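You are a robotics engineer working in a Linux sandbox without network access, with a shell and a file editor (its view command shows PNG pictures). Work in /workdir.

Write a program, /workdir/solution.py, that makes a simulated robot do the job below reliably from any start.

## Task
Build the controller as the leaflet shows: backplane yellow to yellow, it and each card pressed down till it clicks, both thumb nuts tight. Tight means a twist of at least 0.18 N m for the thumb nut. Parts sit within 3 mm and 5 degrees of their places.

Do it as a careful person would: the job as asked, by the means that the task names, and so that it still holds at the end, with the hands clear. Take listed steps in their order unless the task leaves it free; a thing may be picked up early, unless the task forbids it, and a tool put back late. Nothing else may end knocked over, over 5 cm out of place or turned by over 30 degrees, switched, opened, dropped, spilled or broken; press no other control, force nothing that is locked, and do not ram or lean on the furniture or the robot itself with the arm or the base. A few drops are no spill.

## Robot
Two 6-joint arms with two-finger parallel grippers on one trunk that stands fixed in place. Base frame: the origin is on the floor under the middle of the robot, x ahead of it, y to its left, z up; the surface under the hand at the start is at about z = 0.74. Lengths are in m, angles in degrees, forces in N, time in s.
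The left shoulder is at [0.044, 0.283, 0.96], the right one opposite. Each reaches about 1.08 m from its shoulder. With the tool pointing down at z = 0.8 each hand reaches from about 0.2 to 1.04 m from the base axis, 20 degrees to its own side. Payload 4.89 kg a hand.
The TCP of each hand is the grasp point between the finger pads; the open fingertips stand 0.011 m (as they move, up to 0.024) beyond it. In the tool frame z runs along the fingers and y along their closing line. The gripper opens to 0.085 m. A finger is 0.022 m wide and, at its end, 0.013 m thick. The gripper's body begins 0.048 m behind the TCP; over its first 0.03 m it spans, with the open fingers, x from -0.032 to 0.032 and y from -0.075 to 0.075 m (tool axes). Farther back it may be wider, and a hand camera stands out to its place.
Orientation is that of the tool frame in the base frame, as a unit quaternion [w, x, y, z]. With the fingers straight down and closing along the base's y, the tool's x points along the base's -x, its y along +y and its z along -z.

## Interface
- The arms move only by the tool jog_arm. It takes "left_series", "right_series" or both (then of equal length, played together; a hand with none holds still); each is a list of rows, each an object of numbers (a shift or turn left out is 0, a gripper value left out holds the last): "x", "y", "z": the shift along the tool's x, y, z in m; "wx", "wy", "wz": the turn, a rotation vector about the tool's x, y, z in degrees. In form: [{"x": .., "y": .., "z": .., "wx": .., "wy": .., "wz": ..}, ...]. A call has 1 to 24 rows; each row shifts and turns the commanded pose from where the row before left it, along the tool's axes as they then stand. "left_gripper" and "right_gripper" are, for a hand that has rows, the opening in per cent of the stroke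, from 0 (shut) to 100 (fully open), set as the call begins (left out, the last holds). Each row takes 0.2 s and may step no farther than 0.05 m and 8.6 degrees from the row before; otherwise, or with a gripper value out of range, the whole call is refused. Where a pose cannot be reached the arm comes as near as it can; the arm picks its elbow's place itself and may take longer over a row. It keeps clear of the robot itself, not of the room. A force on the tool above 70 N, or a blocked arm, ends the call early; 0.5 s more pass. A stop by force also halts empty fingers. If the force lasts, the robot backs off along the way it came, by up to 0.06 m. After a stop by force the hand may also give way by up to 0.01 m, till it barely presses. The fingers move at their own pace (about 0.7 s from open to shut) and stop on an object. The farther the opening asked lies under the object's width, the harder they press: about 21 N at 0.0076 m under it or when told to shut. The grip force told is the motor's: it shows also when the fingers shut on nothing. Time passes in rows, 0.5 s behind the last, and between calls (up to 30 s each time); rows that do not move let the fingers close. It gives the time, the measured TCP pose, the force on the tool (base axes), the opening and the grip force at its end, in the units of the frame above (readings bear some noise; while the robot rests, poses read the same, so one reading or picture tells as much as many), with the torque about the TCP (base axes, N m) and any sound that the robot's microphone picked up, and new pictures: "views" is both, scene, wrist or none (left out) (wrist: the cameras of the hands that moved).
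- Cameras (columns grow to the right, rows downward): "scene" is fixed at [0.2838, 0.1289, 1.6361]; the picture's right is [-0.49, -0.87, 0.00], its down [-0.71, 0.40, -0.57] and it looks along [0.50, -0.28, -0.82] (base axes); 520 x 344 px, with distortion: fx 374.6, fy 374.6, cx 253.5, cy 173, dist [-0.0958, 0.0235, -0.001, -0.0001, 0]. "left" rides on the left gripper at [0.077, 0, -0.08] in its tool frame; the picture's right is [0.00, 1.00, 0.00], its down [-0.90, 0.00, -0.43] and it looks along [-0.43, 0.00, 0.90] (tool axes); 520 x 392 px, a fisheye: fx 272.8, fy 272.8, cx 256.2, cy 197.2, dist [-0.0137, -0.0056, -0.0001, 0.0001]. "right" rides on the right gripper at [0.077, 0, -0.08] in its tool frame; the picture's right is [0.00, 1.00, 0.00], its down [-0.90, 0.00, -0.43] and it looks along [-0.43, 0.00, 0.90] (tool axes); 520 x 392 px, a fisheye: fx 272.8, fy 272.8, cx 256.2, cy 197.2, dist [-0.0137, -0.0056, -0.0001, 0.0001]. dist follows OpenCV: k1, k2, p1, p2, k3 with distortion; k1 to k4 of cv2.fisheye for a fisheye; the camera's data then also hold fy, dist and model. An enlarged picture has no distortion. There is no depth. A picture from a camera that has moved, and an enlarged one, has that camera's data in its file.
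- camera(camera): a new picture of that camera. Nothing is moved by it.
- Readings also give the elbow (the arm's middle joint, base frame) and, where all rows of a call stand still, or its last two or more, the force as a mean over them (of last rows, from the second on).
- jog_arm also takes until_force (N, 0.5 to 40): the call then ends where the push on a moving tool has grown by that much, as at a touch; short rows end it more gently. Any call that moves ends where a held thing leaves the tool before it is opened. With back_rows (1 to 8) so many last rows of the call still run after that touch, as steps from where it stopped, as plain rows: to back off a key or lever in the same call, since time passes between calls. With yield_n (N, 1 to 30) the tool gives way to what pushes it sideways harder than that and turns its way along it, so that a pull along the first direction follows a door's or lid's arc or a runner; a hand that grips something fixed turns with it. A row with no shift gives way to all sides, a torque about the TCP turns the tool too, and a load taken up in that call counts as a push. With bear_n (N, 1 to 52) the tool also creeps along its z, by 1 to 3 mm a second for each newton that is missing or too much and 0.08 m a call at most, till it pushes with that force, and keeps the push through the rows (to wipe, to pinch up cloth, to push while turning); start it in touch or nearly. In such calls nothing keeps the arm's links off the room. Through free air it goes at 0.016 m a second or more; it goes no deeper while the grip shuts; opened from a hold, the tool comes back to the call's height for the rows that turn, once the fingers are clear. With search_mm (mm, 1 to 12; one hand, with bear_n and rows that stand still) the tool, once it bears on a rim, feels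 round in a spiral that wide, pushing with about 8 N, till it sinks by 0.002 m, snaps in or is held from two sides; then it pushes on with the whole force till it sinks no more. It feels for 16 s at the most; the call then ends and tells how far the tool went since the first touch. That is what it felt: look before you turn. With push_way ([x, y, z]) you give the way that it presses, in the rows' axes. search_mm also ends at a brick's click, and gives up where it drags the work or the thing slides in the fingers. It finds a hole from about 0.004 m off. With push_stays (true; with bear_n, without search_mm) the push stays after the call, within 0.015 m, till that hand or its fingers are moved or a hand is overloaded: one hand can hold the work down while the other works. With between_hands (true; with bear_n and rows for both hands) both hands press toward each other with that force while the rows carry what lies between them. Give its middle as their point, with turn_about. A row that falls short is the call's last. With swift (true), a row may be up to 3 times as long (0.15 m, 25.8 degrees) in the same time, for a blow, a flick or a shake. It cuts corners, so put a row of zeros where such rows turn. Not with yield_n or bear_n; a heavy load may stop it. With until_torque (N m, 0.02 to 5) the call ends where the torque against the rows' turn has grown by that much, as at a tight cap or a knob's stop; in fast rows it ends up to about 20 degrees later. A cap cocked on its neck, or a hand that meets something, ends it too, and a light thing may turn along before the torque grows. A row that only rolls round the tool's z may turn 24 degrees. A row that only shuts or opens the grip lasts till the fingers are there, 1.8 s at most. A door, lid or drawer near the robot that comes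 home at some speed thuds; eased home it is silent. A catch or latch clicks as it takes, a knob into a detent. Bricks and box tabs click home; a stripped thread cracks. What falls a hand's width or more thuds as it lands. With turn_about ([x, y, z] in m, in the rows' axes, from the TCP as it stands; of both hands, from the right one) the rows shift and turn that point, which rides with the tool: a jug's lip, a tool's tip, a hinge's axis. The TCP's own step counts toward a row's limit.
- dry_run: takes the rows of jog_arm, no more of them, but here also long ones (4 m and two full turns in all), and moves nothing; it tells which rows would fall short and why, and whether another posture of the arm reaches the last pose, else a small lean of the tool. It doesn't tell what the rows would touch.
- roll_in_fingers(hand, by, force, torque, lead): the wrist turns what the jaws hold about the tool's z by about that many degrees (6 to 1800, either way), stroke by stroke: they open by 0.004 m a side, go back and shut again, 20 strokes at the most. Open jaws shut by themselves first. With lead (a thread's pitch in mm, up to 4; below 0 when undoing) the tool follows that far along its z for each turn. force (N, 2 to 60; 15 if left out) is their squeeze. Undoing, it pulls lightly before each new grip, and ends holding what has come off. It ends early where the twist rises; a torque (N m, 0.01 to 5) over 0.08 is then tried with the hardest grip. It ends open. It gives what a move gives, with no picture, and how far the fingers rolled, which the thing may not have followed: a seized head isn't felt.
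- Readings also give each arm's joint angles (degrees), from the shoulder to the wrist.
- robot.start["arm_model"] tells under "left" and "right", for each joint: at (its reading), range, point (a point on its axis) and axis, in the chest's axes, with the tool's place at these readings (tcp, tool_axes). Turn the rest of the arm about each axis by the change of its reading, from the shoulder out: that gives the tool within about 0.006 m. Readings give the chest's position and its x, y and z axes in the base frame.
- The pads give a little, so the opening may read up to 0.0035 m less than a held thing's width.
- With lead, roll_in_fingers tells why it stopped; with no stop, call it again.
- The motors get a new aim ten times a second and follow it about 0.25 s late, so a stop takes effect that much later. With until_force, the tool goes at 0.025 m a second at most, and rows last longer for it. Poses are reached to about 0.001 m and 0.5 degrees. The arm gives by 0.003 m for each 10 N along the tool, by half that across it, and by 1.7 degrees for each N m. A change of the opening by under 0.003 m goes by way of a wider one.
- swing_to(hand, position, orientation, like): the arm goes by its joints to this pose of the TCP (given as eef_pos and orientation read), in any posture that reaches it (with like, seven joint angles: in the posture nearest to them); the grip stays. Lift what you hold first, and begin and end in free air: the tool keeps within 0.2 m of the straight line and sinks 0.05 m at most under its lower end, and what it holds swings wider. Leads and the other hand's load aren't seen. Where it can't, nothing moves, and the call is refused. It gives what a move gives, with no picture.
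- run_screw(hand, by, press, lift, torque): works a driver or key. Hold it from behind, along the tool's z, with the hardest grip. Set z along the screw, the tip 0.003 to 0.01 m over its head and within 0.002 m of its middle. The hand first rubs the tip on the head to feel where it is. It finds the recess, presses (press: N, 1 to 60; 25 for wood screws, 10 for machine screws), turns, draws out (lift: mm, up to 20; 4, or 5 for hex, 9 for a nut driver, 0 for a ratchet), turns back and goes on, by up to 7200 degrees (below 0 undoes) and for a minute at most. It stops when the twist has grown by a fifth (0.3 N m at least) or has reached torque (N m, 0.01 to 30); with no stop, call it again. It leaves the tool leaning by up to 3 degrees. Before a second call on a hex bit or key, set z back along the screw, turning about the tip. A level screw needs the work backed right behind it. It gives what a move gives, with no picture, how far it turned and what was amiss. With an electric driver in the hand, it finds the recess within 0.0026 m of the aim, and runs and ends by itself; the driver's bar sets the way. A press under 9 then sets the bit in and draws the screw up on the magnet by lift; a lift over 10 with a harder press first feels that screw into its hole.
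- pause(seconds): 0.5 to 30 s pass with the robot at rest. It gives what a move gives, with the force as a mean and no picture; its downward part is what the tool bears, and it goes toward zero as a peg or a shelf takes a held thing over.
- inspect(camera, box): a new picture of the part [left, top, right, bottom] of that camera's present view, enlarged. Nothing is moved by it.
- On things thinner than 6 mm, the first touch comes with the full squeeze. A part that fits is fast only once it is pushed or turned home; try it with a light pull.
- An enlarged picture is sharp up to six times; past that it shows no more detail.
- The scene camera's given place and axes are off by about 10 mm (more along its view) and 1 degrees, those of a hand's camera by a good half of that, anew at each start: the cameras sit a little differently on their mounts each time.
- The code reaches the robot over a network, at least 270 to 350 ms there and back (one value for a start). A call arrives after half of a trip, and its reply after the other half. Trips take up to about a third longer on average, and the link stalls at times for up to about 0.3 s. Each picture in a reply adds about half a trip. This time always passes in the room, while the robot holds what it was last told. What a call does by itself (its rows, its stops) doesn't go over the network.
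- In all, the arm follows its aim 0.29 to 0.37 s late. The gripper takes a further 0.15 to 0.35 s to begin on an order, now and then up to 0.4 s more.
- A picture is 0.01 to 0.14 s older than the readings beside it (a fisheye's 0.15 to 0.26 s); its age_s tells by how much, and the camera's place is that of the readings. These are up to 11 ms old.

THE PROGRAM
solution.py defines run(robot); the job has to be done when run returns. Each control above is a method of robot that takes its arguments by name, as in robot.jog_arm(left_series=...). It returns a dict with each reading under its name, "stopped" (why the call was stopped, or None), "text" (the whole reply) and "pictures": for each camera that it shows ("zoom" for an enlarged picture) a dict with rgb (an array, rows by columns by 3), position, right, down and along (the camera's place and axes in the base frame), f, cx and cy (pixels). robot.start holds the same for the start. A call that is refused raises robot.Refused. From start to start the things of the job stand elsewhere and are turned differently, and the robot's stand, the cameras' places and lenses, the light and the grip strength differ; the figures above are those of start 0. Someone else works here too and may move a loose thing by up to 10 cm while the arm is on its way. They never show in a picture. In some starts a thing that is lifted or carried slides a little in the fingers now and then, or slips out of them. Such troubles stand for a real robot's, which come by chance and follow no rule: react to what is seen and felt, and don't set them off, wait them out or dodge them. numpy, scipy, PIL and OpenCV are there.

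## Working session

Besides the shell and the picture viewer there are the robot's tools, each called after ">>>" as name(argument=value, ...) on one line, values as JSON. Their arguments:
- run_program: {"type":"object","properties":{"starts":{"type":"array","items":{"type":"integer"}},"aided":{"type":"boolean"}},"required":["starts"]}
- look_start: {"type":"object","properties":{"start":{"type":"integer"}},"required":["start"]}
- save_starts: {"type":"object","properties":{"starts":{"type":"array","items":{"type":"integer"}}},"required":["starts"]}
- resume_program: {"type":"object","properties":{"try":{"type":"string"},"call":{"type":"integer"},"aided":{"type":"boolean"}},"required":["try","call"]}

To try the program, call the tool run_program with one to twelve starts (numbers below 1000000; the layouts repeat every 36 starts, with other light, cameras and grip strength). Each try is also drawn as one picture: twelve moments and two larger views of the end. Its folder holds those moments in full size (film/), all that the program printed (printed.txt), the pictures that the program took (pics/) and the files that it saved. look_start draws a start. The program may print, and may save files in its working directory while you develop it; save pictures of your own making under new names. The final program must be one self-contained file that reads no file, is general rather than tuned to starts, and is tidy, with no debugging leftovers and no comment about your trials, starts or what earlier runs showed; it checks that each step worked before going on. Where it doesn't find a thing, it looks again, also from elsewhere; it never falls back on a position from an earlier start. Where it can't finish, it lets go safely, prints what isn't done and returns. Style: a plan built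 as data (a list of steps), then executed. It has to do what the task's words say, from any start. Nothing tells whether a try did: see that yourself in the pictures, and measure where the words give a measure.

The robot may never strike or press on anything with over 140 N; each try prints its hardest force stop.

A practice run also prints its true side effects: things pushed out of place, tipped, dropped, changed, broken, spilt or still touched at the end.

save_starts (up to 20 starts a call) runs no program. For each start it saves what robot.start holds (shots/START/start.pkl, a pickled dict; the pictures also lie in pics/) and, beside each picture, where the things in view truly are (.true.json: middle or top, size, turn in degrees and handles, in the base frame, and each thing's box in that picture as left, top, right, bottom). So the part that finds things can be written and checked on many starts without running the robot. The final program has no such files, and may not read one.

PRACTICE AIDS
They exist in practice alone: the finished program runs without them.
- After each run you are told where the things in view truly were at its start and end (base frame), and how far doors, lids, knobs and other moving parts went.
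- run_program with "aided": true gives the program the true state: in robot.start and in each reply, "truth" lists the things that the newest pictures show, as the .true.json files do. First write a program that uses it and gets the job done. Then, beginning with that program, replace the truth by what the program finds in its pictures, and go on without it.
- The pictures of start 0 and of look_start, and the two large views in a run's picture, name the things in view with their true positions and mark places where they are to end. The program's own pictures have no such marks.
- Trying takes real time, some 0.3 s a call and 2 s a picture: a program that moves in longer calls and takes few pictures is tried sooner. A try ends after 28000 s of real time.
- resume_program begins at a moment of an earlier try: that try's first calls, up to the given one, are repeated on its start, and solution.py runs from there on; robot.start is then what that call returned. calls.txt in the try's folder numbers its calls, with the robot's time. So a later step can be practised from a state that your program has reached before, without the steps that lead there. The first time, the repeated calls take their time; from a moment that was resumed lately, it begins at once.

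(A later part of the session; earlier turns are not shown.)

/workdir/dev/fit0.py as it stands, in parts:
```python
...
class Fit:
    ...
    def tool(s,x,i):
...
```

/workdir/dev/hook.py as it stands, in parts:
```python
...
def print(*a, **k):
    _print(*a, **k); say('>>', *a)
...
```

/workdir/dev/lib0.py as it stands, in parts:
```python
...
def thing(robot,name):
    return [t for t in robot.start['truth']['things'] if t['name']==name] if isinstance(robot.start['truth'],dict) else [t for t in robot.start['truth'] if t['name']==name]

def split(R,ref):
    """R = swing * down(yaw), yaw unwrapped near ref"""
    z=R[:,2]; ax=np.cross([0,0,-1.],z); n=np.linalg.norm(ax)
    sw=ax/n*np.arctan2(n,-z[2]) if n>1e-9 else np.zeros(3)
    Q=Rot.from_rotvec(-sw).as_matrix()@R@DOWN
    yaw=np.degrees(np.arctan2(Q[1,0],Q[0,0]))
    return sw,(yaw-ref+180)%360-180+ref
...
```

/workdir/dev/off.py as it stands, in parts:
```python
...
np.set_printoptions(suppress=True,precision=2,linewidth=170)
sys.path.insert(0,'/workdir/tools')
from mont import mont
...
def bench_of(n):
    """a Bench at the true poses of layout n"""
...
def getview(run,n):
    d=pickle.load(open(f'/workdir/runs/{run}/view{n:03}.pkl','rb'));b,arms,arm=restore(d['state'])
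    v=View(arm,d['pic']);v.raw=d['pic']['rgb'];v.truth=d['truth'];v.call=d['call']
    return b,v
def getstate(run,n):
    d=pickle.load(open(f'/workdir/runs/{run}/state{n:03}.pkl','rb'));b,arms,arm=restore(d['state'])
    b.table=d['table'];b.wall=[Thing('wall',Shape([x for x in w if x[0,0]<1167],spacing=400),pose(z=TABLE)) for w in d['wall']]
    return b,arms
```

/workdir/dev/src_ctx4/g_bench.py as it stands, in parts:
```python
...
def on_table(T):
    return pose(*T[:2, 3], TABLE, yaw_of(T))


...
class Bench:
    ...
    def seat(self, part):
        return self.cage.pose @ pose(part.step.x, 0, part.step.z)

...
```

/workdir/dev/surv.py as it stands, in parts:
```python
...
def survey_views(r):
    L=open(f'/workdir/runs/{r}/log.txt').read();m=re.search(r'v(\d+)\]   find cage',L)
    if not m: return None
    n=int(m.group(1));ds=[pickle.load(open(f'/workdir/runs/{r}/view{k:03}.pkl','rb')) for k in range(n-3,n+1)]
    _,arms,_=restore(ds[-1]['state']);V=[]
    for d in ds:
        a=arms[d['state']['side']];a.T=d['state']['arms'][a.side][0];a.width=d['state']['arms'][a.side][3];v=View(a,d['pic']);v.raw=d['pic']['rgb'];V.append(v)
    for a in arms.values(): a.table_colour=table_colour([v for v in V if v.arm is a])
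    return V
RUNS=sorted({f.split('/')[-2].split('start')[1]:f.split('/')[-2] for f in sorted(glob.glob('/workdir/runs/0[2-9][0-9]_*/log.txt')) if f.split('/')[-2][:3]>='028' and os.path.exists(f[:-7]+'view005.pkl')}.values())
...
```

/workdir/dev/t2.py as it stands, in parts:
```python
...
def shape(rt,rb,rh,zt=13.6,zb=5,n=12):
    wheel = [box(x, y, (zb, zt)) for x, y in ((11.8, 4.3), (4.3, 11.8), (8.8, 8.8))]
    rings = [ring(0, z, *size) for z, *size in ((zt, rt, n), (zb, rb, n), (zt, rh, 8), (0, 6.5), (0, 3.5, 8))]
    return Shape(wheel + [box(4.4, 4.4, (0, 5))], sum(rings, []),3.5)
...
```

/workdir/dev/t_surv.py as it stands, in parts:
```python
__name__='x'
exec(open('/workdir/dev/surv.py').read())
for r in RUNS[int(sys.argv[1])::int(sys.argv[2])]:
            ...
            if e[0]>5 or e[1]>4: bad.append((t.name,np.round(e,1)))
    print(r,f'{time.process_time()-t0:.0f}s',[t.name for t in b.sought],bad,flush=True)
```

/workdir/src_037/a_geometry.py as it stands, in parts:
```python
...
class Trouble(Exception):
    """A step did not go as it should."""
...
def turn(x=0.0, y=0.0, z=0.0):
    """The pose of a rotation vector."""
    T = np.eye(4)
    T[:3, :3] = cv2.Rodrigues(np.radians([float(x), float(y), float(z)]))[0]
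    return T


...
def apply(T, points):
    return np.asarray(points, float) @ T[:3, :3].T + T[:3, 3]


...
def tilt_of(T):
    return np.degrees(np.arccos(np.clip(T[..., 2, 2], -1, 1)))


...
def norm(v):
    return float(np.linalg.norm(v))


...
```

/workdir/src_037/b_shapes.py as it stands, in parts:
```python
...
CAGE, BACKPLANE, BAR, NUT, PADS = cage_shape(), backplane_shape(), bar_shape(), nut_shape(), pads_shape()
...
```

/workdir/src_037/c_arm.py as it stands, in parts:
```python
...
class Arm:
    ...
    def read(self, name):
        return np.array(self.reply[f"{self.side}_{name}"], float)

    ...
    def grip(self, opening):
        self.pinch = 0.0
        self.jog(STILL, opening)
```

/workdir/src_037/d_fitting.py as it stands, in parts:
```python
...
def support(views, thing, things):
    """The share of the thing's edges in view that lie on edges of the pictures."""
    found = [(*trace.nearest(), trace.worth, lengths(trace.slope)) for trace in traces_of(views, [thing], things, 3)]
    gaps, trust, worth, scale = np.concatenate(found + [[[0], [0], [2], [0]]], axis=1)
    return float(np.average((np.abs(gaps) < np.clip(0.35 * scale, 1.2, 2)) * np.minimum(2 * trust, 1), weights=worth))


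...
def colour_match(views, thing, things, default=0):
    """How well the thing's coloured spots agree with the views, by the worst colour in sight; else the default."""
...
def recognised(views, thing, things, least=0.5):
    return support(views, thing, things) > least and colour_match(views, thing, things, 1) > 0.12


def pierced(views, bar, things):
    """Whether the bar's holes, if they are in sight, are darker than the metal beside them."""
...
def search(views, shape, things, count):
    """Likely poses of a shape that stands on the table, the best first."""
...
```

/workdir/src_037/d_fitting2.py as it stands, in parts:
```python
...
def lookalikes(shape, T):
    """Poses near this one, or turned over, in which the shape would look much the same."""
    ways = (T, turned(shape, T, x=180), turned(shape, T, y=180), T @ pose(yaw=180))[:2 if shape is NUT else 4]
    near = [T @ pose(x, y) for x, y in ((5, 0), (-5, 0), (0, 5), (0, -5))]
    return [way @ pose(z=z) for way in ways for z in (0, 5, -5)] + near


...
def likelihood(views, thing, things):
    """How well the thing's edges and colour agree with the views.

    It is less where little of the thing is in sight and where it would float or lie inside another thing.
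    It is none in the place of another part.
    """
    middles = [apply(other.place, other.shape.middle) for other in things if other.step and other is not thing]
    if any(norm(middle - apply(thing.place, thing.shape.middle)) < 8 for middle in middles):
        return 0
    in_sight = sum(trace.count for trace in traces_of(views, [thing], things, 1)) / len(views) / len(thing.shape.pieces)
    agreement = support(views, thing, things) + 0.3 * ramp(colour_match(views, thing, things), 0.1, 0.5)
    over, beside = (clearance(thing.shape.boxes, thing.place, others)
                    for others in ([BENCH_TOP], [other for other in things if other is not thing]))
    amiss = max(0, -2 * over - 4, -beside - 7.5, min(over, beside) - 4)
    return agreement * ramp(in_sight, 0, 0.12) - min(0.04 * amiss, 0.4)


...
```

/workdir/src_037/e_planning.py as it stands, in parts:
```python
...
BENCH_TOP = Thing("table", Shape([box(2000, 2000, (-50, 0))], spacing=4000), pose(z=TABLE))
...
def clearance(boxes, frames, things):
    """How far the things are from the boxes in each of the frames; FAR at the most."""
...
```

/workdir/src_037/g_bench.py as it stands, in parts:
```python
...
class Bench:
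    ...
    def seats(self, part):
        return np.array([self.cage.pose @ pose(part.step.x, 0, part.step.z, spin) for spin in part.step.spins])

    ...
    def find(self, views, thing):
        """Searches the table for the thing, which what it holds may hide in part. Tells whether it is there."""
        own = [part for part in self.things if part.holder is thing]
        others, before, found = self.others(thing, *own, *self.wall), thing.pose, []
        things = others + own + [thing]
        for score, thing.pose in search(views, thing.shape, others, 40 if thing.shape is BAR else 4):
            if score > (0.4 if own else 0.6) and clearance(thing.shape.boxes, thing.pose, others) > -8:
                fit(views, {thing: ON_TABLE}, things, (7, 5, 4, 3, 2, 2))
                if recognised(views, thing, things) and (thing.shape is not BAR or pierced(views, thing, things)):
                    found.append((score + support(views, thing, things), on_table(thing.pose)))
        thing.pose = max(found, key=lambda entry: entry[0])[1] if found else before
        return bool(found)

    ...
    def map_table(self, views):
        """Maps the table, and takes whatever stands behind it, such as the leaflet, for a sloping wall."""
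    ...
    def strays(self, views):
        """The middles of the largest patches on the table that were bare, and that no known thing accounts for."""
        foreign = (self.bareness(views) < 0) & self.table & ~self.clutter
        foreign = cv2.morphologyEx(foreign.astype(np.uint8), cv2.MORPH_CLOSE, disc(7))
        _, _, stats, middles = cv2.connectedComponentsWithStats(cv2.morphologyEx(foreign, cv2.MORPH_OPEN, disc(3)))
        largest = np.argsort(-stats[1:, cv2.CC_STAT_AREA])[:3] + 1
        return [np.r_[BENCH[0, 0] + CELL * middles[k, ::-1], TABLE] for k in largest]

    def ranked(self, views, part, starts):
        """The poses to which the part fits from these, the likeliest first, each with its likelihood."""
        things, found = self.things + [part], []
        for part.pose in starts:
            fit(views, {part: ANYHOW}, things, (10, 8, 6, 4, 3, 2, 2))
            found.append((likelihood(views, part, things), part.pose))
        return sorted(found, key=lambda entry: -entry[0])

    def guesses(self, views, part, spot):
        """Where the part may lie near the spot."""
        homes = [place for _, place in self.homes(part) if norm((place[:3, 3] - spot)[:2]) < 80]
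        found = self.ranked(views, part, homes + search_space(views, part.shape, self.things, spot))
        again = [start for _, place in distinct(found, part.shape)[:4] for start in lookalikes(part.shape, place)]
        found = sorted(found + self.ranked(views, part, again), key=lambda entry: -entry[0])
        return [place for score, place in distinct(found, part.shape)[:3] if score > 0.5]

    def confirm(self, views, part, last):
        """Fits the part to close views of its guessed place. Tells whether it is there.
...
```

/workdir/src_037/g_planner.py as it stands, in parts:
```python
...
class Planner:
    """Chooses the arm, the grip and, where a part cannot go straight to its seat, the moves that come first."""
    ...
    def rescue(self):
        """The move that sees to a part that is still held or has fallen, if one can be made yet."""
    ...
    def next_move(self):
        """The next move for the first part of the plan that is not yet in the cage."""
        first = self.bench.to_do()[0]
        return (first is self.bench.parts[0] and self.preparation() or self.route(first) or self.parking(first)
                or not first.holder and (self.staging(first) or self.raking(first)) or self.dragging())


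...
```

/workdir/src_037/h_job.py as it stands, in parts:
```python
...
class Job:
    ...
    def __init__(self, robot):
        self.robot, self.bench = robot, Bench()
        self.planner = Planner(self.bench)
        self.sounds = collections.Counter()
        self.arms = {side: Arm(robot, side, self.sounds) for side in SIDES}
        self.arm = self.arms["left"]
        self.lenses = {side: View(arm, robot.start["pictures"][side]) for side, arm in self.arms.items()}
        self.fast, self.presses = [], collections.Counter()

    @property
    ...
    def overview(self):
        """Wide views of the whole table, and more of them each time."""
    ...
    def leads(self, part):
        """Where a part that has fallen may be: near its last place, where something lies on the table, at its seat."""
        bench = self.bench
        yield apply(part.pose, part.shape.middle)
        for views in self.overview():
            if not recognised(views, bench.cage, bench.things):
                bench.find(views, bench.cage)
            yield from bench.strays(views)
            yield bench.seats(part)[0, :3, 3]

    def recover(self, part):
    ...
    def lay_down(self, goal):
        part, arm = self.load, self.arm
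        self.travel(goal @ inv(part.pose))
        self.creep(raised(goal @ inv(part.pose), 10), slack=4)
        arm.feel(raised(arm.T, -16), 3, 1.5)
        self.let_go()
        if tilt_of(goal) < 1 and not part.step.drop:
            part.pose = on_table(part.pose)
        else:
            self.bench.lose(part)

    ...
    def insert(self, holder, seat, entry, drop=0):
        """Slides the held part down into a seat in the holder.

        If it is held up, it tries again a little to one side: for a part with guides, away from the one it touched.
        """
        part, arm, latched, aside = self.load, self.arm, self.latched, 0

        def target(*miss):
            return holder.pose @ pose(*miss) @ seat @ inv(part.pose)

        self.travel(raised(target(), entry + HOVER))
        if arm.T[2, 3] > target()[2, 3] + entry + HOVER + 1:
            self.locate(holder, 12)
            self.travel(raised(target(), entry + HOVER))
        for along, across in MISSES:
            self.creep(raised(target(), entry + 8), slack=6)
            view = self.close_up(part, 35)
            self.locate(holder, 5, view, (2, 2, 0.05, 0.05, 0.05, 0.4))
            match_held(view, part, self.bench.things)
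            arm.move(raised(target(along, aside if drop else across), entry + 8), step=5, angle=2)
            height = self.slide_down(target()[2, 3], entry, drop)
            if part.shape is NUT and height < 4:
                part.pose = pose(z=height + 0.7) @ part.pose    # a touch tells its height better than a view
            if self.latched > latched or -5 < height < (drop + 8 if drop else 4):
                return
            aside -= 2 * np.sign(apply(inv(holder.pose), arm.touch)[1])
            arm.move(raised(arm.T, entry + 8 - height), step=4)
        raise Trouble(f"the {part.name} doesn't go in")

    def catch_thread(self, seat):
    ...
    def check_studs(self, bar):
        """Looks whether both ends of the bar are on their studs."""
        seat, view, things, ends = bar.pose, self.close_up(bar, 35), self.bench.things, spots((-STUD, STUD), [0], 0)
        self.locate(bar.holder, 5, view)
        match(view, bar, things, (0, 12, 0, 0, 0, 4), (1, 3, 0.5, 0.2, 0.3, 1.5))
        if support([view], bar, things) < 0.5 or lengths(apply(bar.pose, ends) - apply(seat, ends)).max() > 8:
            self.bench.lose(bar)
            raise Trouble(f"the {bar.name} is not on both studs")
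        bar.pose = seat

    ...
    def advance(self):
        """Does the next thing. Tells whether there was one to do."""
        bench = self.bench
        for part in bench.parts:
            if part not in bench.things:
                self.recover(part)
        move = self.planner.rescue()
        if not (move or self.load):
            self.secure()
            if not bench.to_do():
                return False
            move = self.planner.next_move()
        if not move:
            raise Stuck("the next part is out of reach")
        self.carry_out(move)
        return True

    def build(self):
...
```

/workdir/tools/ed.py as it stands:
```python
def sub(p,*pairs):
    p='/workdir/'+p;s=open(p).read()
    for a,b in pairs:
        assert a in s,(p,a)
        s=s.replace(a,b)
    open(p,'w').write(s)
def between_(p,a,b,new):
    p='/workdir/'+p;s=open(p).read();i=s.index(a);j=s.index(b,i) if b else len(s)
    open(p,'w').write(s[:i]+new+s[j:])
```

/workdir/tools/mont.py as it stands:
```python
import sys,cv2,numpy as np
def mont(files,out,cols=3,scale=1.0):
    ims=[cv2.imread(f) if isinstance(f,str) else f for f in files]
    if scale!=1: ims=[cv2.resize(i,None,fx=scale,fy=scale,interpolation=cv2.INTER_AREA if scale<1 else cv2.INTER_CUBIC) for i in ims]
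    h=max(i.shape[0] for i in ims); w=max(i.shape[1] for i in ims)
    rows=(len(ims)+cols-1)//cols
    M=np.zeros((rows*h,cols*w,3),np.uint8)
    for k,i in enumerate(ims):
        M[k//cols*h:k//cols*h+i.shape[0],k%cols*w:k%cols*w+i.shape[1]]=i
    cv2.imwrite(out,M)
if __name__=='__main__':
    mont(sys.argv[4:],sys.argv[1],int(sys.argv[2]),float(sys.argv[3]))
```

```bash
cd /workdir; cat > /tmp/e1.py <<'E'
import sys; sys.path.insert(0,'/workdir/tools')
from ed import sub
sub('src/d_fitting2.py',
('''    over, beside = (clearance(thing.shape.boxes, thing.place, others)
                    for others in ([BENCH_TOP], [other for other in things if other is not thing]))
''','''    core = thing.shape.boxes * (0.86 if thing.shape is BAR else 1, 1, 1)    # a stud may pass through an end of the bar
    over = clearance(thing.shape.boxes, thing.place, [BENCH_TOP])
    beside = clearance(core, thing.place, [other for other in things if other is not thing])
'''))
sub('src/g_bench.py',
('''                if recognised(views, thing, things) and (thing.shape is not BAR or pierced(views, thing, things)):
                    found.append((score + support(views, thing, things), on_table(thing.pose)))
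''','''                if recognised(views, thing, things, 0.35) and pierced(views, thing, things) if thing.shape is BAR \\
                        else recognised(views, thing, things):
                    score += support(views, thing, things) + colour_match(views, thing, things) / 2
                    found.append((score, on_table(thing.pose)))
'''))
E
python3 /tmp/e1.py; cat > dev/t_rec.py <<'E'
exec(open('/workdir/dev/off.py').read())
# t_rec.py run:first_view:name ...   (five guess views from first_view, five confirm views after)
for a in sys.argv[1:]:
    run,n,name,*sp=a.split(':');n=int(n)
    b,v=getview(run,n+5)
    def vs(k):
        out=[getview(run,i)[1] for i in range(k,k+5)]
        return out
    G,C=vs(n),vs(n+5)
    part=[p for p in b.parts if p.name.startswith(name) and p not in b.things][0]
    tr=[t for t in C[-1].truth if name in t['name']][0];c=np.array(tr['centre'])*1000
    cam=G[0].camera;spot=cam[:3,3]+ (G[0].tool@turn(y=-15))[:3,2]*290
    if sp: spot=np.array([float(sp[0]),float(sp[1]),790.])
    t0=time.time()
    g=b.guesses(G,part,spot)
    print(a,'guesses',[((apply(T,part.shape.middle)-c).round(),round(tilt_of(T))) for T in g],flush=True)
    part.pose=g[0];last=part.pose
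    s,T=b.ranked(C,part,lookalikes(part.shape,part.pose))[0]
    print('   confirm',round(s,2),(apply(T,part.shape.middle)-c).round(1),round(tilt_of(T)),f'{time.time()-t0:.0f}s',flush=True)
E
export OMP_NUM_THREADS=1
(python3 dev/t_rec.py 037_start229:56:ret 037_start236:65:ret 037_start242:45:ret > /tmp/r0.txt 2>&1 &) ; python3 dev/t_rec.py 037_start244:41:ret 037_start245:90:ret 037_start237:42:yel:770:30 ; cat /tmp/r0.txt
```

```text
037_start244:41:ret guesses [(array([1., 1., 1.]), 178), (array([ 2., 46.,  3.]), 141), (array([-11.,  -1.,  19.]), 141)]
   confirm 0.87 [1.  0.2 0.1] 172 91s
037_start245:90:ret guesses [(array([ 0., -0., -0.]), 179), (array([-2., 18., -0.]), 179), (array([-8., 65., -0.]), 179)]
   confirm 1.18 [-0.1 -0.3  0. ] 180 102s
037_start237:42:yel:770:30 guesses [(array([ 0., -0., -1.]), 60), (array([-8.,  8., 13.]), 99), (array([-20., -20.,  26.]), 133)]
   confirm 1.0 [-0.2 -0.6 -0.1] 60 98s
037_start229:56:ret guesses [(array([ 1., -0.,  0.]), 174), (array([-7., 40.,  1.]), 174), (array([-11.,  60.,   1.]), 173)]
   confirm 1.02 [ 0.5 -1.2  0.9] 176 91s
037_start236:65:ret guesses [(array([ 0., -0., -0.]), 179), (array([-1., 14., -0.]), 179), (array([-6., 87., -1.]), 178)]
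   confirm 1.02 [ 0.6  0.2 -1.3] 179 102s
037_start242:45:ret guesses [(array([0., 1., 1.]), 178), (array([-31., -77.,   0.]), 178), (array([32., 82.,  1.]), 178)]
   confirm 0.95 [0.1 1.1 1.1] 177 92s
```

```bash
cd /workdir; grep -B1 "studs ok\|studs NOT" runs/037*/log.txt | grep -v "^--" | cut -c6-170 | paste - - | sed 's/\/log.txt//g' | cut -c1-220; cat > dev/t_res.py <<'E'
exec(open('/workdir/dev/off.py').read())
run='037_start237'
import os
ns=sorted(int(os.path.basename(f)[5:-4]) for f in glob.glob(f'/workdir/runs/{run}/state*.pkl'))
b0,_=getstate(run,ns[-1])
b,v=getview(run,47);b.table,b.wall=b0.table,b0.wall
C=[getview(run,i)[1] for i in range(47,52)]
part=[p for p in b.parts if p.name.startswith('yel')][0]
tr=[t for t in C[-1].truth if 'yel' in t['name']][0];print(tr)
G=[getview(run,i)[1] for i in range(42,47)]
g=b.guesses(G,part,np.array([740,48,790.]));part.pose=g[0]
print(b.confirm(C,part,part.pose),part.pose)
p=Planner(b);t0=time.time();m=p.rescue();print(m and (m.manner,m.thing.name,m.grip.side,m.goal),time.time()-t0)
E
OMP_NUM_THREADS=1 timeout 400 python3 dev/t_res.py > /tmp/res.txt 2>&1 &
sed -n 1,60p dev/surv.py | head -30
```

```text
037_start226-[390 929s v57]   fit retaining bar  [0.5 0.4 0.2 0.  0.  0. ] sup 0.97 col 0.25 err [-0.   0.1  0. ] yaw 0.1 tilt 0	037_start226:[390 929s v57]   studs ok
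037_start229-[366 900s v55]   fit retaining bar  [ 0.4 -7.4  0.1 -0.  -0.  -3.2] sup 0.94 col 0.17 err [ 0.1 -1.1 -0. ] yaw 0.4 tilt 0	037_start229:[366 900s v55]   studs NOT
037_start229-[1539 3301s v144]   fit retaining bar  [ 0.2 -0.3  0.3  0.   0.   0.1] sup 0.92 col 0.15 err [-0.9 -0.3  0.2] yaw -0.3 tilt 0	037_start229:[1539 3301s v144]   studs ok
037_start236-[436 1032s v64]   fit retaining bar  [-0.8  7.8  0.2  0.  -0.1  3.3] sup 0.97 col 0.02 err [-0.7  0.7  0. ] yaw 0.1 tilt 0	037_start236:[436 1032s v64]   studs NOT
037_start236-[488 1167s v77]   fit retaining bar  [ 0.3 -0.4  0.1  0.  -0.   0.1] sup 0.60 col 0.17 err [  1.1 -65.7 -11. ] yaw -0.1 tilt 5	037_start236:[488 1167s v77]   studs ok
037_start238-[312 689s v39]   fit retaining bar  [ 0.8  7.6  0.4  0.   0.1 -3.2] sup 0.93 col 0.14 err [ 0.8 -1.7  0.2] yaw 0.1 tilt 0	037_start238:[312 689s v39]   studs NOT
037_start238-[357 811s v52]   fit retaining bar  [-0.7 -0.2  0.2 -0.  -0.   0.3] sup 0.94 col 0.10 err [ 1.3 -1.4  0.1] yaw -0.3 tilt 0	037_start238:[357 811s v52]   studs ok
037_start239-[387 894s v56]   fit retaining bar  [-0.3 -0.   0.2  0.   0.   0.1] sup 0.95 col 0.23 err [-0.3 -0.3  0. ] yaw -0.5 tilt 0	037_start239:[387 894s v56]   studs ok
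037_start240-[338 791s v42]   fit retaining bar  [-0.1 -6.5 -0.   0.  -0.   3.4] sup 0.91 col 0.22 err [-0.2 -0.2 -0.2] yaw 0.3 tilt 0	037_start240:[338 791s v42]   studs NOT
037_start240-[406 957s v56]   fit retaining bar  [-0.9  0.4  0.  -0.   0.1 -0. ] sup 0.95 col 0.16 err [ 0.1 -0.9 -0.1] yaw -0.0 tilt 0	037_start240:[406 957s v56]   studs ok
037_start241-[397 890s v50]   fit retaining bar  [ 0.   6.8  0.1 -0.   0.  -3.5] sup 0.95 col 0.15 err [-0.1  0.6 -0.1] yaw 0.3 tilt 0	037_start241:[397 890s v50]   studs NOT
037_start241-[501 1116s v65]   fit retaining bar  [-0.2 -2.   0.1  0.  -0.   0.2] sup 0.54 col 0.01 err [-1.  15.3 -9.1] yaw 0.6 tilt 4	037_start241:[501 1116s v65]   studs ok
037_start242-[347 765s v44]   fit retaining bar  [ 0.4  6.8  0.1  0.   0.  -3.3] sup 0.94 col 0.18 err [-0.3  0.9 -0. ] yaw 0.3 tilt 0	037_start242:[347 765s v44]   studs NOT
037_start244-[299 702s v40]   fit retaining bar  [-0.9 -6.8  0.3 -0.   0.2  3.5] sup 0.98 col 0.15 err [0.2 1.2 0.1] yaw 0.5 tilt 0	037_start244:[299 702s v40]   studs NOT
037_start244-[514 1187s v68]   fit retaining bar  [ 0.3  0.3  0.1 -0.   0.  -0. ] sup 0.97 col 0.00 err [-0.4 -0.1 -0. ] yaw -0.1 tilt 0	037_start244:[514 1187s v68]   studs ok
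037_start245-[453 1147s v89]   fit retaining bar  [ 0.5  7.7  0.1 -0.  -0.1 -3.2] sup 0.93 col 0.10 err [ 0.1 -0.1 -0. ] yaw 0.2 tilt 0	037_start245:[453 1147s v89]   studs NOT
037_start245-[786 1881s v128]   fit retaining bar  [-0.2 -0.1 -0.  -0.  -0.  -0.1] sup 0.94 col 0.01 err [ 0.3 -0.3 -0.2] yaw 0.3 tilt 0	037_start245:[786 1881s v128]   studs ok
"""surv.py i n: caches first-survey views of all runs; prints bar candidates"""
exec(open('/workdir/dev/off.py').read())
import re,os
def survey_views(r):
    L=open(f'/workdir/runs/{r}/log.txt').read();m=re.search(r'v(\d+)\]   find cage',L)
    if not m: return None
    n=int(m.group(1));ds=[pickle.load(open(f'/workdir/runs/{r}/view{k:03}.pkl','rb')) for k in range(n-3,n+1)]
    _,arms,_=restore(ds[-1]['state']);V=[]
    for d in ds:
        a=arms[d['state']['side']];a.T=d['state']['arms'][a.side][0];a.width=d['state']['arms'][a.side][3];v=View(a,d['pic']);v.raw=d['pic']['rgb'];V.append(v)
    for a in arms.values(): a.table_colour=table_colour([v for v in V if v.arm is a])
    return V
RUNS=sorted({f.split('/')[-2].split('start')[1]:f.split('/')[-2] for f in sorted(glob.glob('/workdir/runs/0[2-9][0-9]_*/log.txt')) if f.split('/')[-2][:3]>='028' and os.path.exists(f[:-7]+'view005.pkl')}.values())
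def holes(views,thing,things):
    out=[]
    for x in (-STUD,STUD):
        vals=[]
        for v in views:
            px,seen=v.shows(apply(v.frame_of(thing),[(x+a,b,9.7) for a in(-1.5,0,1.5) for b in (-1.5,0,1.5)]+[(x*0.92,0,9.7),(x*0.88,0,9.7)]),things)
            if seen.all():
                l=sample(v.rgb,px[:,None]).sum((1,2));vals.append(1-l[:9].min()/l[9:].mean())
        out.append(max(vals,default=np.nan))
    return np.array(out)
if __name__=='__main__':
  for r in RUNS[int(sys.argv[1])::int(sys.argv[2])]:
    V=survey_views(r)
    if not V: continue
    n=int(r.split('start')[1]);W=bench_of(n);true=next(p for p in W.parts if p.shape is BAR).pose
    others=[t for t in W.things if t.shape not in (BAR,NUT)];bar=Thing('bar',BAR);s=r[2:]
    for score,bar.pose in search(V,BAR,others):
```

```bash
cd /workdir; cat > /tmp/e2.py <<'E'
import sys; sys.path.insert(0,'/workdir/tools')
from ed import sub
sub('src/g_bench.py',
('''        things = others + own + [thing]
        for score, thing.pose in search(views, thing.shape, others, 40 if thing.shape is BAR else 4):
''','''        things, bar = others + own + [thing], thing.shape is BAR
        for score, thing.pose in search(views, thing.shape, others, 40 if bar else 4):
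'''),
('''                if recognised(views, thing, things, 0.35) and pierced(views, thing, things) if thing.shape is BAR \\
                        else recognised(views, thing, things):
                    score += support(views, thing, things) + colour_match(views, thing, things) / 2
''','''                if recognised(views, thing, things, 0.35 if bar else 0.5) and (not bar or pierced(views, thing, things)):
                    score += support(views, thing, things) + bar * colour_match(views, thing, things)
'''))
sub('src/h_job.py',
('''        """Where a part that has fallen may be: near its last place, where something lies on the table, at its seat."""
        bench = self.bench
        yield apply(part.pose, part.shape.middle)
''','''        """Where a part that has fallen may be: near its last place, on the table, in a holder or at its seat."""
        bench, last = self.bench, apply(part.pose, part.shape.middle)
        yield last
'''),
('''            yield from bench.strays(views)
            yield bench.seats(part)[0, :3, 3]
''','''            places = [bench.seats(part)[0], *(thing.pose for thing in bench.things if not thing.step)]
            yield from sorted(bench.strays(views) + [T[:3, 3] for T in places], key=lambda spot: norm(spot - last))
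'''),
('''        self.fast, self.presses = [], collections.Counter()
''','''        self.fast, self.presses, self.jams = [], collections.Counter(), collections.Counter()
'''),
('''        if tilt_of(goal) < 1 and not part.step.drop:
''','''        if tilt_of(goal) < 1 and not part.step.drop and not self.jams[part]:
'''),
('''        raise Trouble(f"the {part.name} doesn't go in")
''','''        self.jams[part] += 1
        raise (Trouble if self.jams[part] < 4 else Stuck)(f"the {part.name} doesn't go in")
'''),
('''        if support([view], bar, things) < 0.5 or''','''        if support([view], bar, things) < 0.7 or'''),
('''            move = self.planner.next_move()
        if not move:
''','''            move = self.planner.next_move()
            if not move:
                bench.map_table(list(self.overview())[-1])
                move = self.planner.next_move()
        if not move:
'''))
E
python3 /tmp/e2.py; cat /tmp/res.txt; awk 'length>120{print FILENAME": "FNR}' src/*.py; grep -n "class Stuck\|class Trouble" -A2 src/*.py
```

```text
src/g_bench.py: 92
src/a_geometry.py:24:class Trouble(Exception):
src/a_geometry.py-25-    """A step did not go as it should."""
src/a_geometry.py-26-
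--
src/a_geometry.py:28:class Stuck(Exception):
src/a_geometry.py-29-    """The job cannot go on."""
src/a_geometry.py-30-
```

```bash
cd /workdir; cat > /tmp/e3.py <<'E'
import sys; sys.path.insert(0,'/workdir/tools')
from ed import sub
sub('src/g_bench.py',
('''                if recognised(views, thing, things, 0.35 if bar else 0.5) and (not bar or pierced(views, thing, things)):
''','''                if recognised(views, thing, things, 0.5 - 0.15 * bar) and (not bar or pierced(views, thing, things)):
'''))
E
python3 /tmp/e3.py; cat > dev/t_bar2.py <<'E'
__name__='x'
exec(open('/workdir/dev/surv.py').read())
for r in RUNS[::-1][int(sys.argv[1])::int(sys.argv[2])]:
    V=survey_views(r)
    if not V: continue
    W=bench_of(int(r.split('start')[1]));bar=next(p for p in W.parts if p.shape is BAR);true=bar.pose
    W.things=[t for t in W.things if t.shape not in (BAR,NUT)];t0=time.process_time()
    ok=W.find(V,bar)
    print(r,ok,f'{norm((bar.pose-true)[:3,3]):.1f}',f'{time.process_time()-t0:.0f}s',flush=True)
E
export OMP_NUM_THREADS=1; (timeout 1500 python3 dev/t_bar2.py 0 2 > /tmp/b0.txt 2>&1 &); sleep 60; cat /tmp/res.txt;  (timeout 1500 python3 dev/t_bar2.py 1 2 > /tmp/b1.txt 2>&1 &); sleep 240; cat /tmp/res.txt; cat /tmp/b0.txt /tmp/b1.txt | cut -c1-3,10- | paste - - - - - -
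```

```text
{'name': 'yellow plug-in card', 'centre': [0.762, 0.042, 0.775], 'size': [0.017, 0.1, 0.087], 'yaw': 5.0, 'tilt': 61, 'foot_top_z': [0.737, 0.812]}
True [[  0.52  -0.36  -0.77 793.78]
 [  0.05   0.92  -0.4   58.55]
 [  0.85   0.17   0.5  751.15]
 [  0.     0.     0.     1.  ]]
('install', 'yellow card', 'right', array([[   0.12,    0.99,   -0.  ,  776.67],
       [  -0.99,    0.12,    0.  , -286.05],
       [   0.  ,    0.  ,    1.  ,  754.5 ],
       [   0.  ,    0.  ,    0.  ,    1.  ]])) 1.3998072147369385
037245 True 1.4 18s	037243 True 2.5 16s	037241 True 1.1 16s	037239 True 3.2 16s	037237 True 1.9 18s	037229 True 1.5 17s
036235 True 2.0 15s	036233 True 2.2 13s	036231 True 1.0 11s	036228 True 3.4 15s	036219 True 4.3 15s	035225 True 0.8 14s
035222 True 3.0 16s	035220 True 0.8 15s	035215 True 1.1 11s	034217 True 2.0 14s	034214 True 1.1 19s	034212 True 2.2 14s
037244 True 1.4 18s	037242 True 2.8 19s	037240 True 1.9 15s	037238 True 2.0 13s	037236 True 1.3 15s	037226 True 0.3 13s
036234 True 1.5 14s	036232 True 3.2 14s	036230 True 4.2 16s	036223 True 2.1 14s	035227 True 4.1 12s	035224 True 1.8 14s
035221 True 2.8 17s	035218 True 1.5 16s				
```

```bash
cd /workdir; python3 tools/build.py; wc -l solution.py; cat src/a_geometry.py src/c_arm.py; python3 -m pyflakes solution.py 2>&1 | head -5; python3 - <<'E'
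import ast,re,collections
s=open('/workdir/solution.py').read();t=ast.parse(s)
names=collections.Counter(re.findall(r'[A-Za-z_]\w*',s))
defs=[n.name for n in ast.walk(t) if isinstance(n,(ast.FunctionDef,ast.ClassDef))]
tops=[x.id for n in t.body if isinstance(n,ast.Assign) for y in n.targets for x in ast.walk(y) if isinstance(x,ast.Name)]
imps=[(a.asname or a.name) for n in t.body if isinstance(n,(ast.Import,ast.ImportFrom)) for a in n.names]
print('unused',[d for d in defs+tops+imps if names[d]<2]); print('long',[i for i,l in enumerate(s.split('\n')) if len(l)>120])
print([l for l in s.split('\n') if '#' in l and not l.strip().startswith('# ----')])
E
```

```text
2232 solution.py
"""Builds the controller of the leaflet: backplane, six cards, filter, fan, bar and two thumb nuts.

Lengths are in mm and angles in degrees; poses are 4 x 4 matrices. Parts are found by fitting
their edges to the pictures of the hand cameras, which are first calibrated on the fingers.
"""
import collections
import contextlib
import functools
import itertools
import re
from dataclasses import dataclass, replace

import cv2
import numpy as np
from numpy.linalg import inv
from scipy.ndimage import median_filter, minimum_filter
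from scipy.optimize import linear_sum_assignment
from scipy.spatial.transform import Rotation

TABLE = 740.0
SIDES = ("right", "left")


class Trouble(Exception):
    """A step did not go as it should."""


class Stuck(Exception):
    """The job cannot go on."""


# ---------------------------------------------------------------- poses

def pose(x=0.0, y=0.0, z=0.0, yaw=0.0):
    c, s = np.cos(np.radians(yaw)), np.sin(np.radians(yaw))
    return np.array([[c, -s, 0, x], [s, c, 0, y], [0, 0, 1, z], [0, 0, 0, 1.0]])


def turn(x=0.0, y=0.0, z=0.0):
    """The pose of a rotation vector."""
    T = np.eye(4)
    T[:3, :3] = cv2.Rodrigues(np.radians([float(x), float(y), float(z)]))[0]
    return T


def twist(v):
    """The pose of a shift and a rotation vector."""
    T = turn(*v[3:])
    T[:3, 3] = v[:3]
    return T


def untwist(T):
    return np.r_[T[:3, 3], Rotation.from_matrix(T[:3, :3]).as_rotvec(degrees=True)]


def placed(points):
    """The poses that stand at these points."""
    T = np.tile(np.eye(4), points.shape[:-1] + (1, 1))
    T[..., :3, 3] = points
    return T


def apply(T, points):
    return np.asarray(points, float) @ T[:3, :3].T + T[:3, 3]


def nudged(T, v):
    """T shifted and turned about its own origin, along the base's axes."""
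    out = turn(*v[3:]) @ T
    out[:3, 3] = T[:3, 3] + v[:3]
    return out


def offset(A, B):
    """The nudge that takes A to B."""
    spin = Rotation.from_matrix(B[:3, :3] @ A[:3, :3].T).as_rotvec(degrees=True)
    return np.r_[B[:3, 3] - A[:3, 3], spin]


def raised(T, height):
    return pose(z=height) @ T


def backed(T, way):
    """A tool pose drawn back along the fingers."""
    return T @ pose(z=-way)


def on_table(T):
    return pose(*T[:2, 3], TABLE, yaw_of(T))


def yaw_of(T):
    return np.degrees(np.arctan2(T[1, 0], T[0, 0]))


def tilt_of(T):
    return np.degrees(np.arccos(np.clip(T[..., 2, 2], -1, 1)))


def rotation_between(a, b):
    """The rotation vector that turns one direction into another."""
    axis = np.cross(a, b)
    angle = np.degrees(np.arctan2(norm(axis), np.dot(a, b)))
    return angle * (axis / norm(axis) if norm(axis) > 1e-9 else np.eye(3)[0])


def wrap(angle):
    return (angle + 180) % 360 - 180


def norm(v):
    return float(np.linalg.norm(v))


def lengths(vectors):
    return np.linalg.norm(vectors, axis=-1)


DOWN = np.diag([-1.0, 1, -1, 1])
PAD_MIDDLE = pose(z=15)
MOUNT = pose(77, 0, -80) @ turn(y=-25.5) @ pose(yaw=90)


# ---------------------------------------------------------------- arms

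SHOULDER = {"left": np.array([60.0, 420, 960]), "right": np.array([60.0, -420, 960])}
UPPER_ARM, FOREARM, WRIST_SIDE, WRIST_LINK, HAND_LENGTH = 425.0, 392.0, 134.0, 100.0, 242.0
STROKE = 85.0
STILL = [{"x": 0.0}] * 2


def fingertip(opening):
    """How far the fingertips stand beyond the TCP."""
    return float(np.interp(opening, [0, 15, 26, 38, 51, 68, 85], [24, 24, 23.6, 22.7, 21.1, 17, 10.7]))


@dataclass
class Posture:
    """Where the arm's links lie, with the elbow up, for a pose of the tool or for each of many."""
    heading: np.ndarray
    spare: np.ndarray
    roll: np.ndarray
    joints: tuple


def posture(side, T):
    inward = 1 if side == "right" else -1
    wrist = T[..., :3, 3] - HAND_LENGTH * T[..., :3, 2]
    away = wrist - SHOULDER[side]
    heading = np.arctan2(away[..., 1], away[..., 0]) - inward * np.arcsin(
        np.minimum(1, WRIST_SIDE / lengths(away[..., :2])))
    across = np.stack([-np.sin(heading), np.cos(heading), 0 * heading], -1)
    link = np.cross(T[..., :3, 2], across)
    link /= np.maximum(lengths(link), 1e-9)[..., None]
    knuckle = wrist - WRIST_LINK * link
    end = knuckle - inward * WRIST_SIDE * across
    span = end - SHOULDER[side]
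    reach = lengths(span)[..., None]
    along = np.minimum(UPPER_ARM, (UPPER_ARM ** 2 - FOREARM ** 2 + reach ** 2) / (2 * reach))
    elbow = SHOULDER[side] + (span * along + np.cross(span, across) * np.sqrt(UPPER_ARM ** 2 - along ** 2)) / reach
    roll = np.arctan2(-(link * T[..., :3, 1]).sum(-1), -(link * T[..., :3, 0]).sum(-1))
    spare = np.minimum(UPPER_ARM + FOREARM - reach, reach - 230)[..., 0]
    return Posture(np.degrees(heading), spare, np.degrees(roll), (wrist, knuckle, end, elbow))


def lean_and_yaw(side, T):
    """A tool pose as a yaw within the wrist's range, and a lean from the vertical that turns with it."""
    lean = rotation_between((0, 0, -1), T[:3, 2])
    yaw = yaw_of(turn(*-lean) @ T @ DOWN)
    arm = posture(side, T)
    near = arm.heading + arm.roll
    return np.r_[apply(pose(yaw=-yaw), lean), near + wrap(yaw - near)]


def between(side, A, B, step):
    """Poses from A to B that never take the wrist through the end of its range."""
    a, b = lean_and_yaw(side, A), lean_and_yaw(side, B)
    count = int(np.ceil(max(norm(B[:3, 3] - A[:3, 3]) / step, norm(b - a) / 7.5, 1e-6)))
    poses = []
    for share in np.arange(1, count + 1) / count:
        v = a + (b - a) * share
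        poses.append(pose(*A[:3, 3] + (B[:3, 3] - A[:3, 3]) * share, v[3]) @ turn(*v[:3]) @ DOWN)
    return poses


class Arm:
    """One arm. Its moves are relative, so a Kalman filter keeps track of the commanded pose."""

    READING = np.diag([1.0] * 3 + [0.18 ** 2] * 3)

    def __init__(self, robot, side, sounds):
        self.robot, self.side, self.sounds = robot, side, sounds
        self.reply = robot.start
        self.mount, self.table_colour, self.pinch = MOUNT, None, 0.0
        self.resync()

    def read(self, name):
        return np.array(self.reply[f"{self.side}_{name}"], float)

    @property
    def place(self):
        return self.T

    @property
    def measured(self):
        w, x, y, z = self.read("orientation")
        T = pose(*self.read("eef_pos") * 1000)
        T[:3, :3] = Rotation.from_quat([x, y, z, w]).as_matrix()
        return T

    @property
    def width(self):
        return float(self.read("width")) * 1000

    @property
    def force(self):
        return self.read("ft_force")

    @property
    def touch(self):
        """A point on the line along which the force on the tool acts."""
        return self.T[:3, 3] + 1000 * np.cross(self.force, self.read("wrist_torque")) / max(1, norm(self.force) ** 2)

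    @property
    def dropped(self):
        return self.width < self.pinch / 2

    def resync(self):
        self.T, self.doubt, self.seen_at = self.measured, self.READING.copy(), self.measured

    def advance(self, T):
        x, y, z = np.radians(T[:3, 3] - self.T[:3, 3])
        F = np.eye(6)
        F[:3, 3:] = [[0, z, -y], [-z, 0, x], [y, -x, 0]]
        self.T, self.doubt = T, F @ self.doubt @ F.T + self.READING * 1e-3

    def correct(self, pace):
        """Takes in the newest reading, if it is a fresh one of an unloaded arm. After a quick move it counts less."""
        if norm(self.force) > 3.5 or norm(offset(self.seen_at, self.measured)) < 8:
            return
        self.seen_at = self.measured
        error = offset(self.T, self.measured)
        if norm(error[:3]) > 5 + pace / 4 or norm(error[3:]) > 1.5:
            return self.resync()
        gain = self.doubt @ inv(self.doubt + self.READING + np.diag([(pace / 12) ** 2] * 3 + [0] * 3))
        self.T, self.doubt = nudged(self.T, gain @ error), self.doubt - gain @ self.doubt

    def listen(self, reply):
        self.sounds.update(re.findall(r"\w+", " ".join(re.findall(r"heard: (.*)", reply["text"]))))
        return reply

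    def take(self, reply):
        self.reply = self.listen(reply)
        return reply

    def jog(self, rows, opening=None, **options):
        options[f"{self.side}_series"] = rows
        if opening is not None:
            options[f"{self.side}_gripper"] = float(np.clip(opening / STROKE * 100, 0, 100))
        return self.take(self.robot.jog_arm(**options))

    def follow(self, poses, opening=None, **options):
        """Goes through the poses, one a row. Tells whether it got to the last."""
        steps = [untwist(inv(A) @ B) for A, B in zip([self.T] + poses, poses)]
        pace = max(norm(v[:3]) + 4 * norm(v[3:]) for v in steps)
        while steps:
            chunk, steps = steps[:24], steps[24:]
            rows = [dict(zip(("x", "y", "z", "wx", "wy", "wz"), map(float, np.r_[v[:3] / 1000, v[3:]])))
                    for v in chunk]
            track = list(itertools.accumulate(map(twist, chunk), np.matmul, initial=self.T))
            reply = self.jog(rows, opening, **options)
            stop = reply["stopped"] or ""
            if self.dropped:
                self.resync()
                raise Trouble("the part slipped out of the fingers")
            if "as was asked" in stop and "row's line" in stop:
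                row = int(re.search(r"row (\d+)", stop).group(1))
                self.stop_between(track[max(0, row - 3)], track[row])
                return False
            if stop or "out of reach" in reply["text"]:
                self.resync()
                raise Trouble(f"the {self.side} arm was held up ({stop or 'out of reach'})")
            self.advance(track[-1])
        self.correct(pace)
        return True

    def stop_between(self, A, B):
        way = offset(A, B)
        length = norm(way[:3])
        if length < 0.1:
            return self.resync()
        line = np.r_[way[:3] / length, 0, 0, 0]
        self.advance(nudged(A, way * (offset(A, self.measured) @ line) / length))
        self.doubt += np.outer(line, line) * 1.0

    def move(self, *targets, step=48.0, angle=8.4, rest=1, opening=None, **options):
        poses = [self.T]
        for target in targets:
            start, way = poses[-1], offset(poses[-1], target)
            count = int(np.ceil(max(norm(way[:3]) / step, norm(way[3:]) / angle, 1e-6)))
            poses += [nudged(start, way * k / count) for k in range(1, count + 1)]
        return self.follow(poses[1:] + [poses[-1]] * rest, opening, **options)

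    def feel(self, target, force, step, rest=0):
        """Moves slowly toward the target. Tells whether it met something on the way."""
        return not self.move(target, step=step, angle=2.0, rest=rest, until_force=force)

    def grip(self, opening):
        self.pinch = 0.0
        self.jog(STILL, opening)
python3.13: No module named pyflakes
unused []
long []
["# Each part's origin is the middle of its underside. In the finished controller all parts lie as", '# the cage does: x along it, away from its yellow end.', "            # An edge that is seen nearly from the pads' plane tells nothing of a slide along them.", 'LINES = np.array([apply(pose(yaw=137.508 * k), (np.sqrt(1 - z * z), 0, z))      # spread evenly over a half sphere', '    core = thing.shape.boxes * (0.86 if thing.shape is BAR else 1, 1, 1)    # a stud may pass through an end of the bar', '    entry: float            # the height over the seat at which it begins to slide in', '    finish: str             # "click", "rest" or "screw"', '    holds: tuple            # for the part as it is laid out', '    spare_holds: tuple      # for the part once it has fallen', '    top: tuple = None       # where it is pressed down', '    drop: float = 0         # the height over the seat at which it is let go, if it slides in guides', '    spins: tuple = (0,)     # the yaws that leave it as it was', '        self.grip = None        # the one in use', '        self.failed = []        # tool poses at which a grip has failed', '                part.pose = pose(z=height + 0.7) @ part.pose    # a touch tells its height better than a view']
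```

```bash
cd /workdir; cat src/f_plan.py; cat /tmp/b0.txt /tmp/b1.txt | awk '$2!="True" || $3>5'; cat /tmp/b0.txt /tmp/b1.txt | wc -l
```

```text
# ---------------------------------------------------------------- the plan

UPRIGHT, UPSIDE_DOWN = (np.eye(4),), (turn(x=180),)
ON_A_FACE, ON_AN_EDGE = (turn(y=90), turn(y=-90)), (turn(x=90), turn(x=-90))
ALONG_X, ALONG_Y, ALL_ROUND = (90, -90), (0, 180), range(0, 360, 20)


@dataclass(frozen=True, eq=False)
class Grip:
    """An arm, and its tool's pose in the frame of the thing that it holds."""
    side: str
    hold: object
    grasp: np.ndarray
    effort: float


class Hold:
    """Grips from above on a thing that lies in one of some attitudes, with the fingertips down to one of the points.

    The tool is turned by one of the yaws, leans about its closing line by up to lean and across it by one of the cants.
    The openings are the thing's width, that of the fingers as they come and that as they go.
    Rise is the lift that frees the thing, and beyond is how far the fingertips reach past the point.
    """

    def __init__(self, points, yaws, lean, openings, rise=95, attitudes=UPRIGHT, cants=(0,), seats=True, effort=0,
                 clear_of=None, beyond=9):
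        (self.width, self.opening, self.release), self.rise, self.seats = openings, rise, seats
        tools = [self.standing(pose(yaw=yaw) @ DOWN @ turn(x=cant) @ turn(y=angle), beyond)
                 for yaw, cant, angle in itertools.product(yaws, cants, range(-lean, lean + 1, 5))]
        grasps = np.array([inv(attitude) @ pose(*apply(attitude, point)) @ tool
                           for attitude, point, tool in itertools.product(attitudes, points, tools)])
        if clear_of:
            hand = np.r_[finger_boxes(self.width + 3, self.opening), hand_boxes(self.opening)]
            grasps = grasps[clearance(hand, grasps, [Thing("", clear_of, np.eye(4))]) > 0.8]
        self.grips = [Grip(side, self, grasp, effort) for side in SIDES for grasp in grasps]

    def standing(self, rotation, beyond):
        """The tool so turned, with its pads over the origin and its fingertips down to it."""
        T = rotation @ pose(z=beyond - fingertip(self.width))
        return raised(T, -min(apply(T, corners(b))[:, 2].min() for b in finger_boxes(self.width, self.opening)))


@dataclass(frozen=True)
class Step:
    """A part and its seat in the cage."""
    name: str
    shape: Shape
    x: float
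    z: float
    entry: float            # the height over the seat at which it begins to slide in
    finish: str             # "click", "rest" or "screw"
    holds: tuple            # for the part as it is laid out
    spare_holds: tuple      # for the part once it has fallen
    top: tuple = None       # where it is pressed down
    drop: float = 0         # the height over the seat at which it is let go, if it slides in guides
    spins: tuple = (0,)     # the yaws that leave it as it was

    @property
    def attitudes(self):
        return ON_A_FACE if self.drop else UPRIGHT


def plate_holds(shape):
    """Holds for a card or a cassette that has fallen: on its handle, across its rim, or from its top to its foot."""
    (_, _, low), (half, end, top) = shape.boxes[0]
    (_, _, foot), (thin, side, shoulder) = shape.boxes[1]
    ends, faces, rim, lip, height = (np.minimum(STROKE, size + np.array([0.4, *room])) for size, room in (
        (2 * end, (14, 9)), (2 * half, (14, 5)), (2 * thin, (14, 12)), (top - low, (8, 8)), (shoulder - foot, (12, 9))))
    spare = functools.partial(Hold, clear_of=shape)
    holds = [spare([(0, 0, top - 10)], ALONG_Y, 45, ends, effort=5),
             spare(spots([0], [-14, 0, 14], top - 10), ALONG_X, 60, faces, effort=5)]
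    for way, flat, edge in zip((1, -1), ON_A_FACE, ON_AN_EDGE):
        holds += [spare([(way * (half - depth), 0, top - back) for depth in (1, 4) for back in (10, 5, 1.5, -1.5)],
                        ALONG_Y, 60, ends, attitudes=[flat]),
                  spare([(0, way * (end - 14), top - 5)], ALONG_X, 40, faces, attitudes=[edge], effort=10)]
    spare = functools.partial(spare, seats=False, effort=25)
    for way, flat, edge in zip((1, -1), ON_A_FACE, ON_AN_EDGE):
        holds += [spare([(0, way * (side - 12), z) for z in (foot + 10, low - 30, low - 14)], ALONG_X, 50, rim,
                        attitudes=[edge]),
                  spare(spots([way * 0.5, way * 3], [2 - side, side - 13], (foot + shoulder) / 2), ALONG_X, 50, height,
                        attitudes=[flat])]
        if half > thin:
            holds += [spare(spots([-way * (thin + 1)], [-12, 12], (low + top) / 2), ALONG_X, 50, lip, attitudes=[flat])]
    return (*holds, spare(spots([0], [8 - side, side - 8], shoulder - 12), ALONG_X, 40, rim),
            spare(spots([0], [-25, 0, 25], 13), ALONG_X, 50, rim, attitudes=UPSIDE_DOWN))


def card_step(colour, slot):
    card = CARDS[colour]
    return Step(f"{colour} card", card, slot, 14.5, 38, "click", (BY_CARD_HANDLE,), plate_holds(card), (0, 0, 86.6), 17)


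BY_CONNECTORS = Hold([(0, -2, 2.8)], ALONG_X, 25, (38.3, 43, 43))
BY_ANY_CONNECTOR = (
    Hold(spots(range(-70, 71, 28), [-6], 3.5), ALONG_Y, 50, (65.3, 80, 75), seats=False),
    Hold(spots(range(-56, 57, 28), [-20, 8], 3.5), ALONG_X, 60, (38.3, 43, 43), seats=False, effort=15))
BY_CARD_HANDLE = Hold([(0, 0, 75)], ALONG_X, 40, (12.2, 21, 16))
BY_FAN_HANDLE = Hold([(0, 0, 82)], ALONG_X, 35, (11.9, 26, 16))
BY_FILTER_HANDLE = Hold([(0, 0, 80.5)], ALONG_X, 35, (7.9, 24, 12))
BY_BAR = (
    *(Hold([(-x * way, 0, 1)], [90 - 90 * way], 30, (18.2, 30, 28), 25, effort=0.4 * x)
      for x in (28, 50) for way in (1, -1)),
    Hold(spots([-50, 0, 50], [0], 0.8), ALONG_Y, 20, (18.2, 26, 26), 25, cants=(8, -8, 11, -11), seats=False,
         effort=30))
BY_FALLEN_BAR = (
    Hold(spots(range(-70, 71, 35), [0], 1.5), ALONG_Y, 45, (18.2, 32, 28), seats=False, effort=25),
    *(Hold(spots([-40, 0, 40], [-6 * way], 4.85), ALONG_Y, 20, (10.1, 26, 26), attitudes=[lying], seats=False)
      for way, lying in zip((1, -1), ON_AN_EDGE)))
BY_NUT = (
    Hold([(0, 0, 1.5)], ALL_ROUND, 0, (26.6, 42, 40), 25),
    Hold([(0, 0, 1.5)], ALL_ROUND, 50, (26.6, 42, 40), 25, seats=False),
    Hold([(0, 0, 1.5)], ALL_ROUND, 50, (26.6, 35, 35), 25, cants=(8, -8), seats=False, effort=20),
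    Hold([(0, 0, 1.5)], range(5, 360, 10), 55, (26.6, 42, 40), 25, seats=False, effort=40, beyond=2))
BY_FALLEN_NUT = (
    Hold([(0, 0, 6)], ALL_ROUND, 60, (26.6, 38, 34), seats=False, effort=10),
    Hold([(0, 0, 12.8)], ALL_ROUND, 60, (26.6, 42, 34), attitudes=UPSIDE_DOWN, seats=False),
    *(Hold([apply(turn(x=-tilt), (0, 0, -depth)) + (0, 0, 9.3) for depth in (4, 8)], ALONG_X, 60, (26.6, 38, 34),
           attitudes=[turn(x=tilt)], seats=False, effort=10) for tilt in range(30, 180, 30)))
RAKE_GAP = 5
BEHIND_BAR = {way: Hold([(0, -(20 + RAKE_GAP) * way, 1.5)], ALONG_X, 45, (STROKE,) * 3, 25) for way in (1, -1)}
BY_RAIL = [Hold(spots([x], [-52.2, 52.2], 44), ALONG_Y, 25, (11.6, 28, 28), 25, effort=abs(x))
           for x in (-14, 14, 42, FAN_SLOT, FILTER_SLOT)]

PLAN = [
    Step("backplane", BACKPLANE, -28, 11, 4, "click", (BY_CONNECTORS,), BY_ANY_CONNECTOR, (14, -6, 11.2)),
    *map(card_step, ("red", "blue", "white", "green", "green", "yellow"), CARD_SLOTS),
    Step("air filter", FILTER, FILTER_SLOT, 8, 51, "rest", (BY_FILTER_HANDLE,), plate_holds(FILTER), (0, 0, 93.4), 29),
    Step("fan cassette", FAN, FAN_SLOT, 8, 51, "rest", (BY_FAN_HANDLE,), plate_holds(FAN), (0, 0, 93.4), 18),
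    Step("retaining bar", BAR, 0, 102, 16, "rest", BY_BAR, BY_FALLEN_BAR, (0, 0, 9.7), spins=ALONG_Y),
    Step("thumb nut", NUT, -STUD, 118, 0, "screw", BY_NUT, BY_FALLEN_NUT, spins=ALL_ROUND),
    Step("thumb nut", NUT, STUD, 118, 0, "screw", BY_NUT, BY_FALLEN_NUT, spins=ALL_ROUND),
]
34
```

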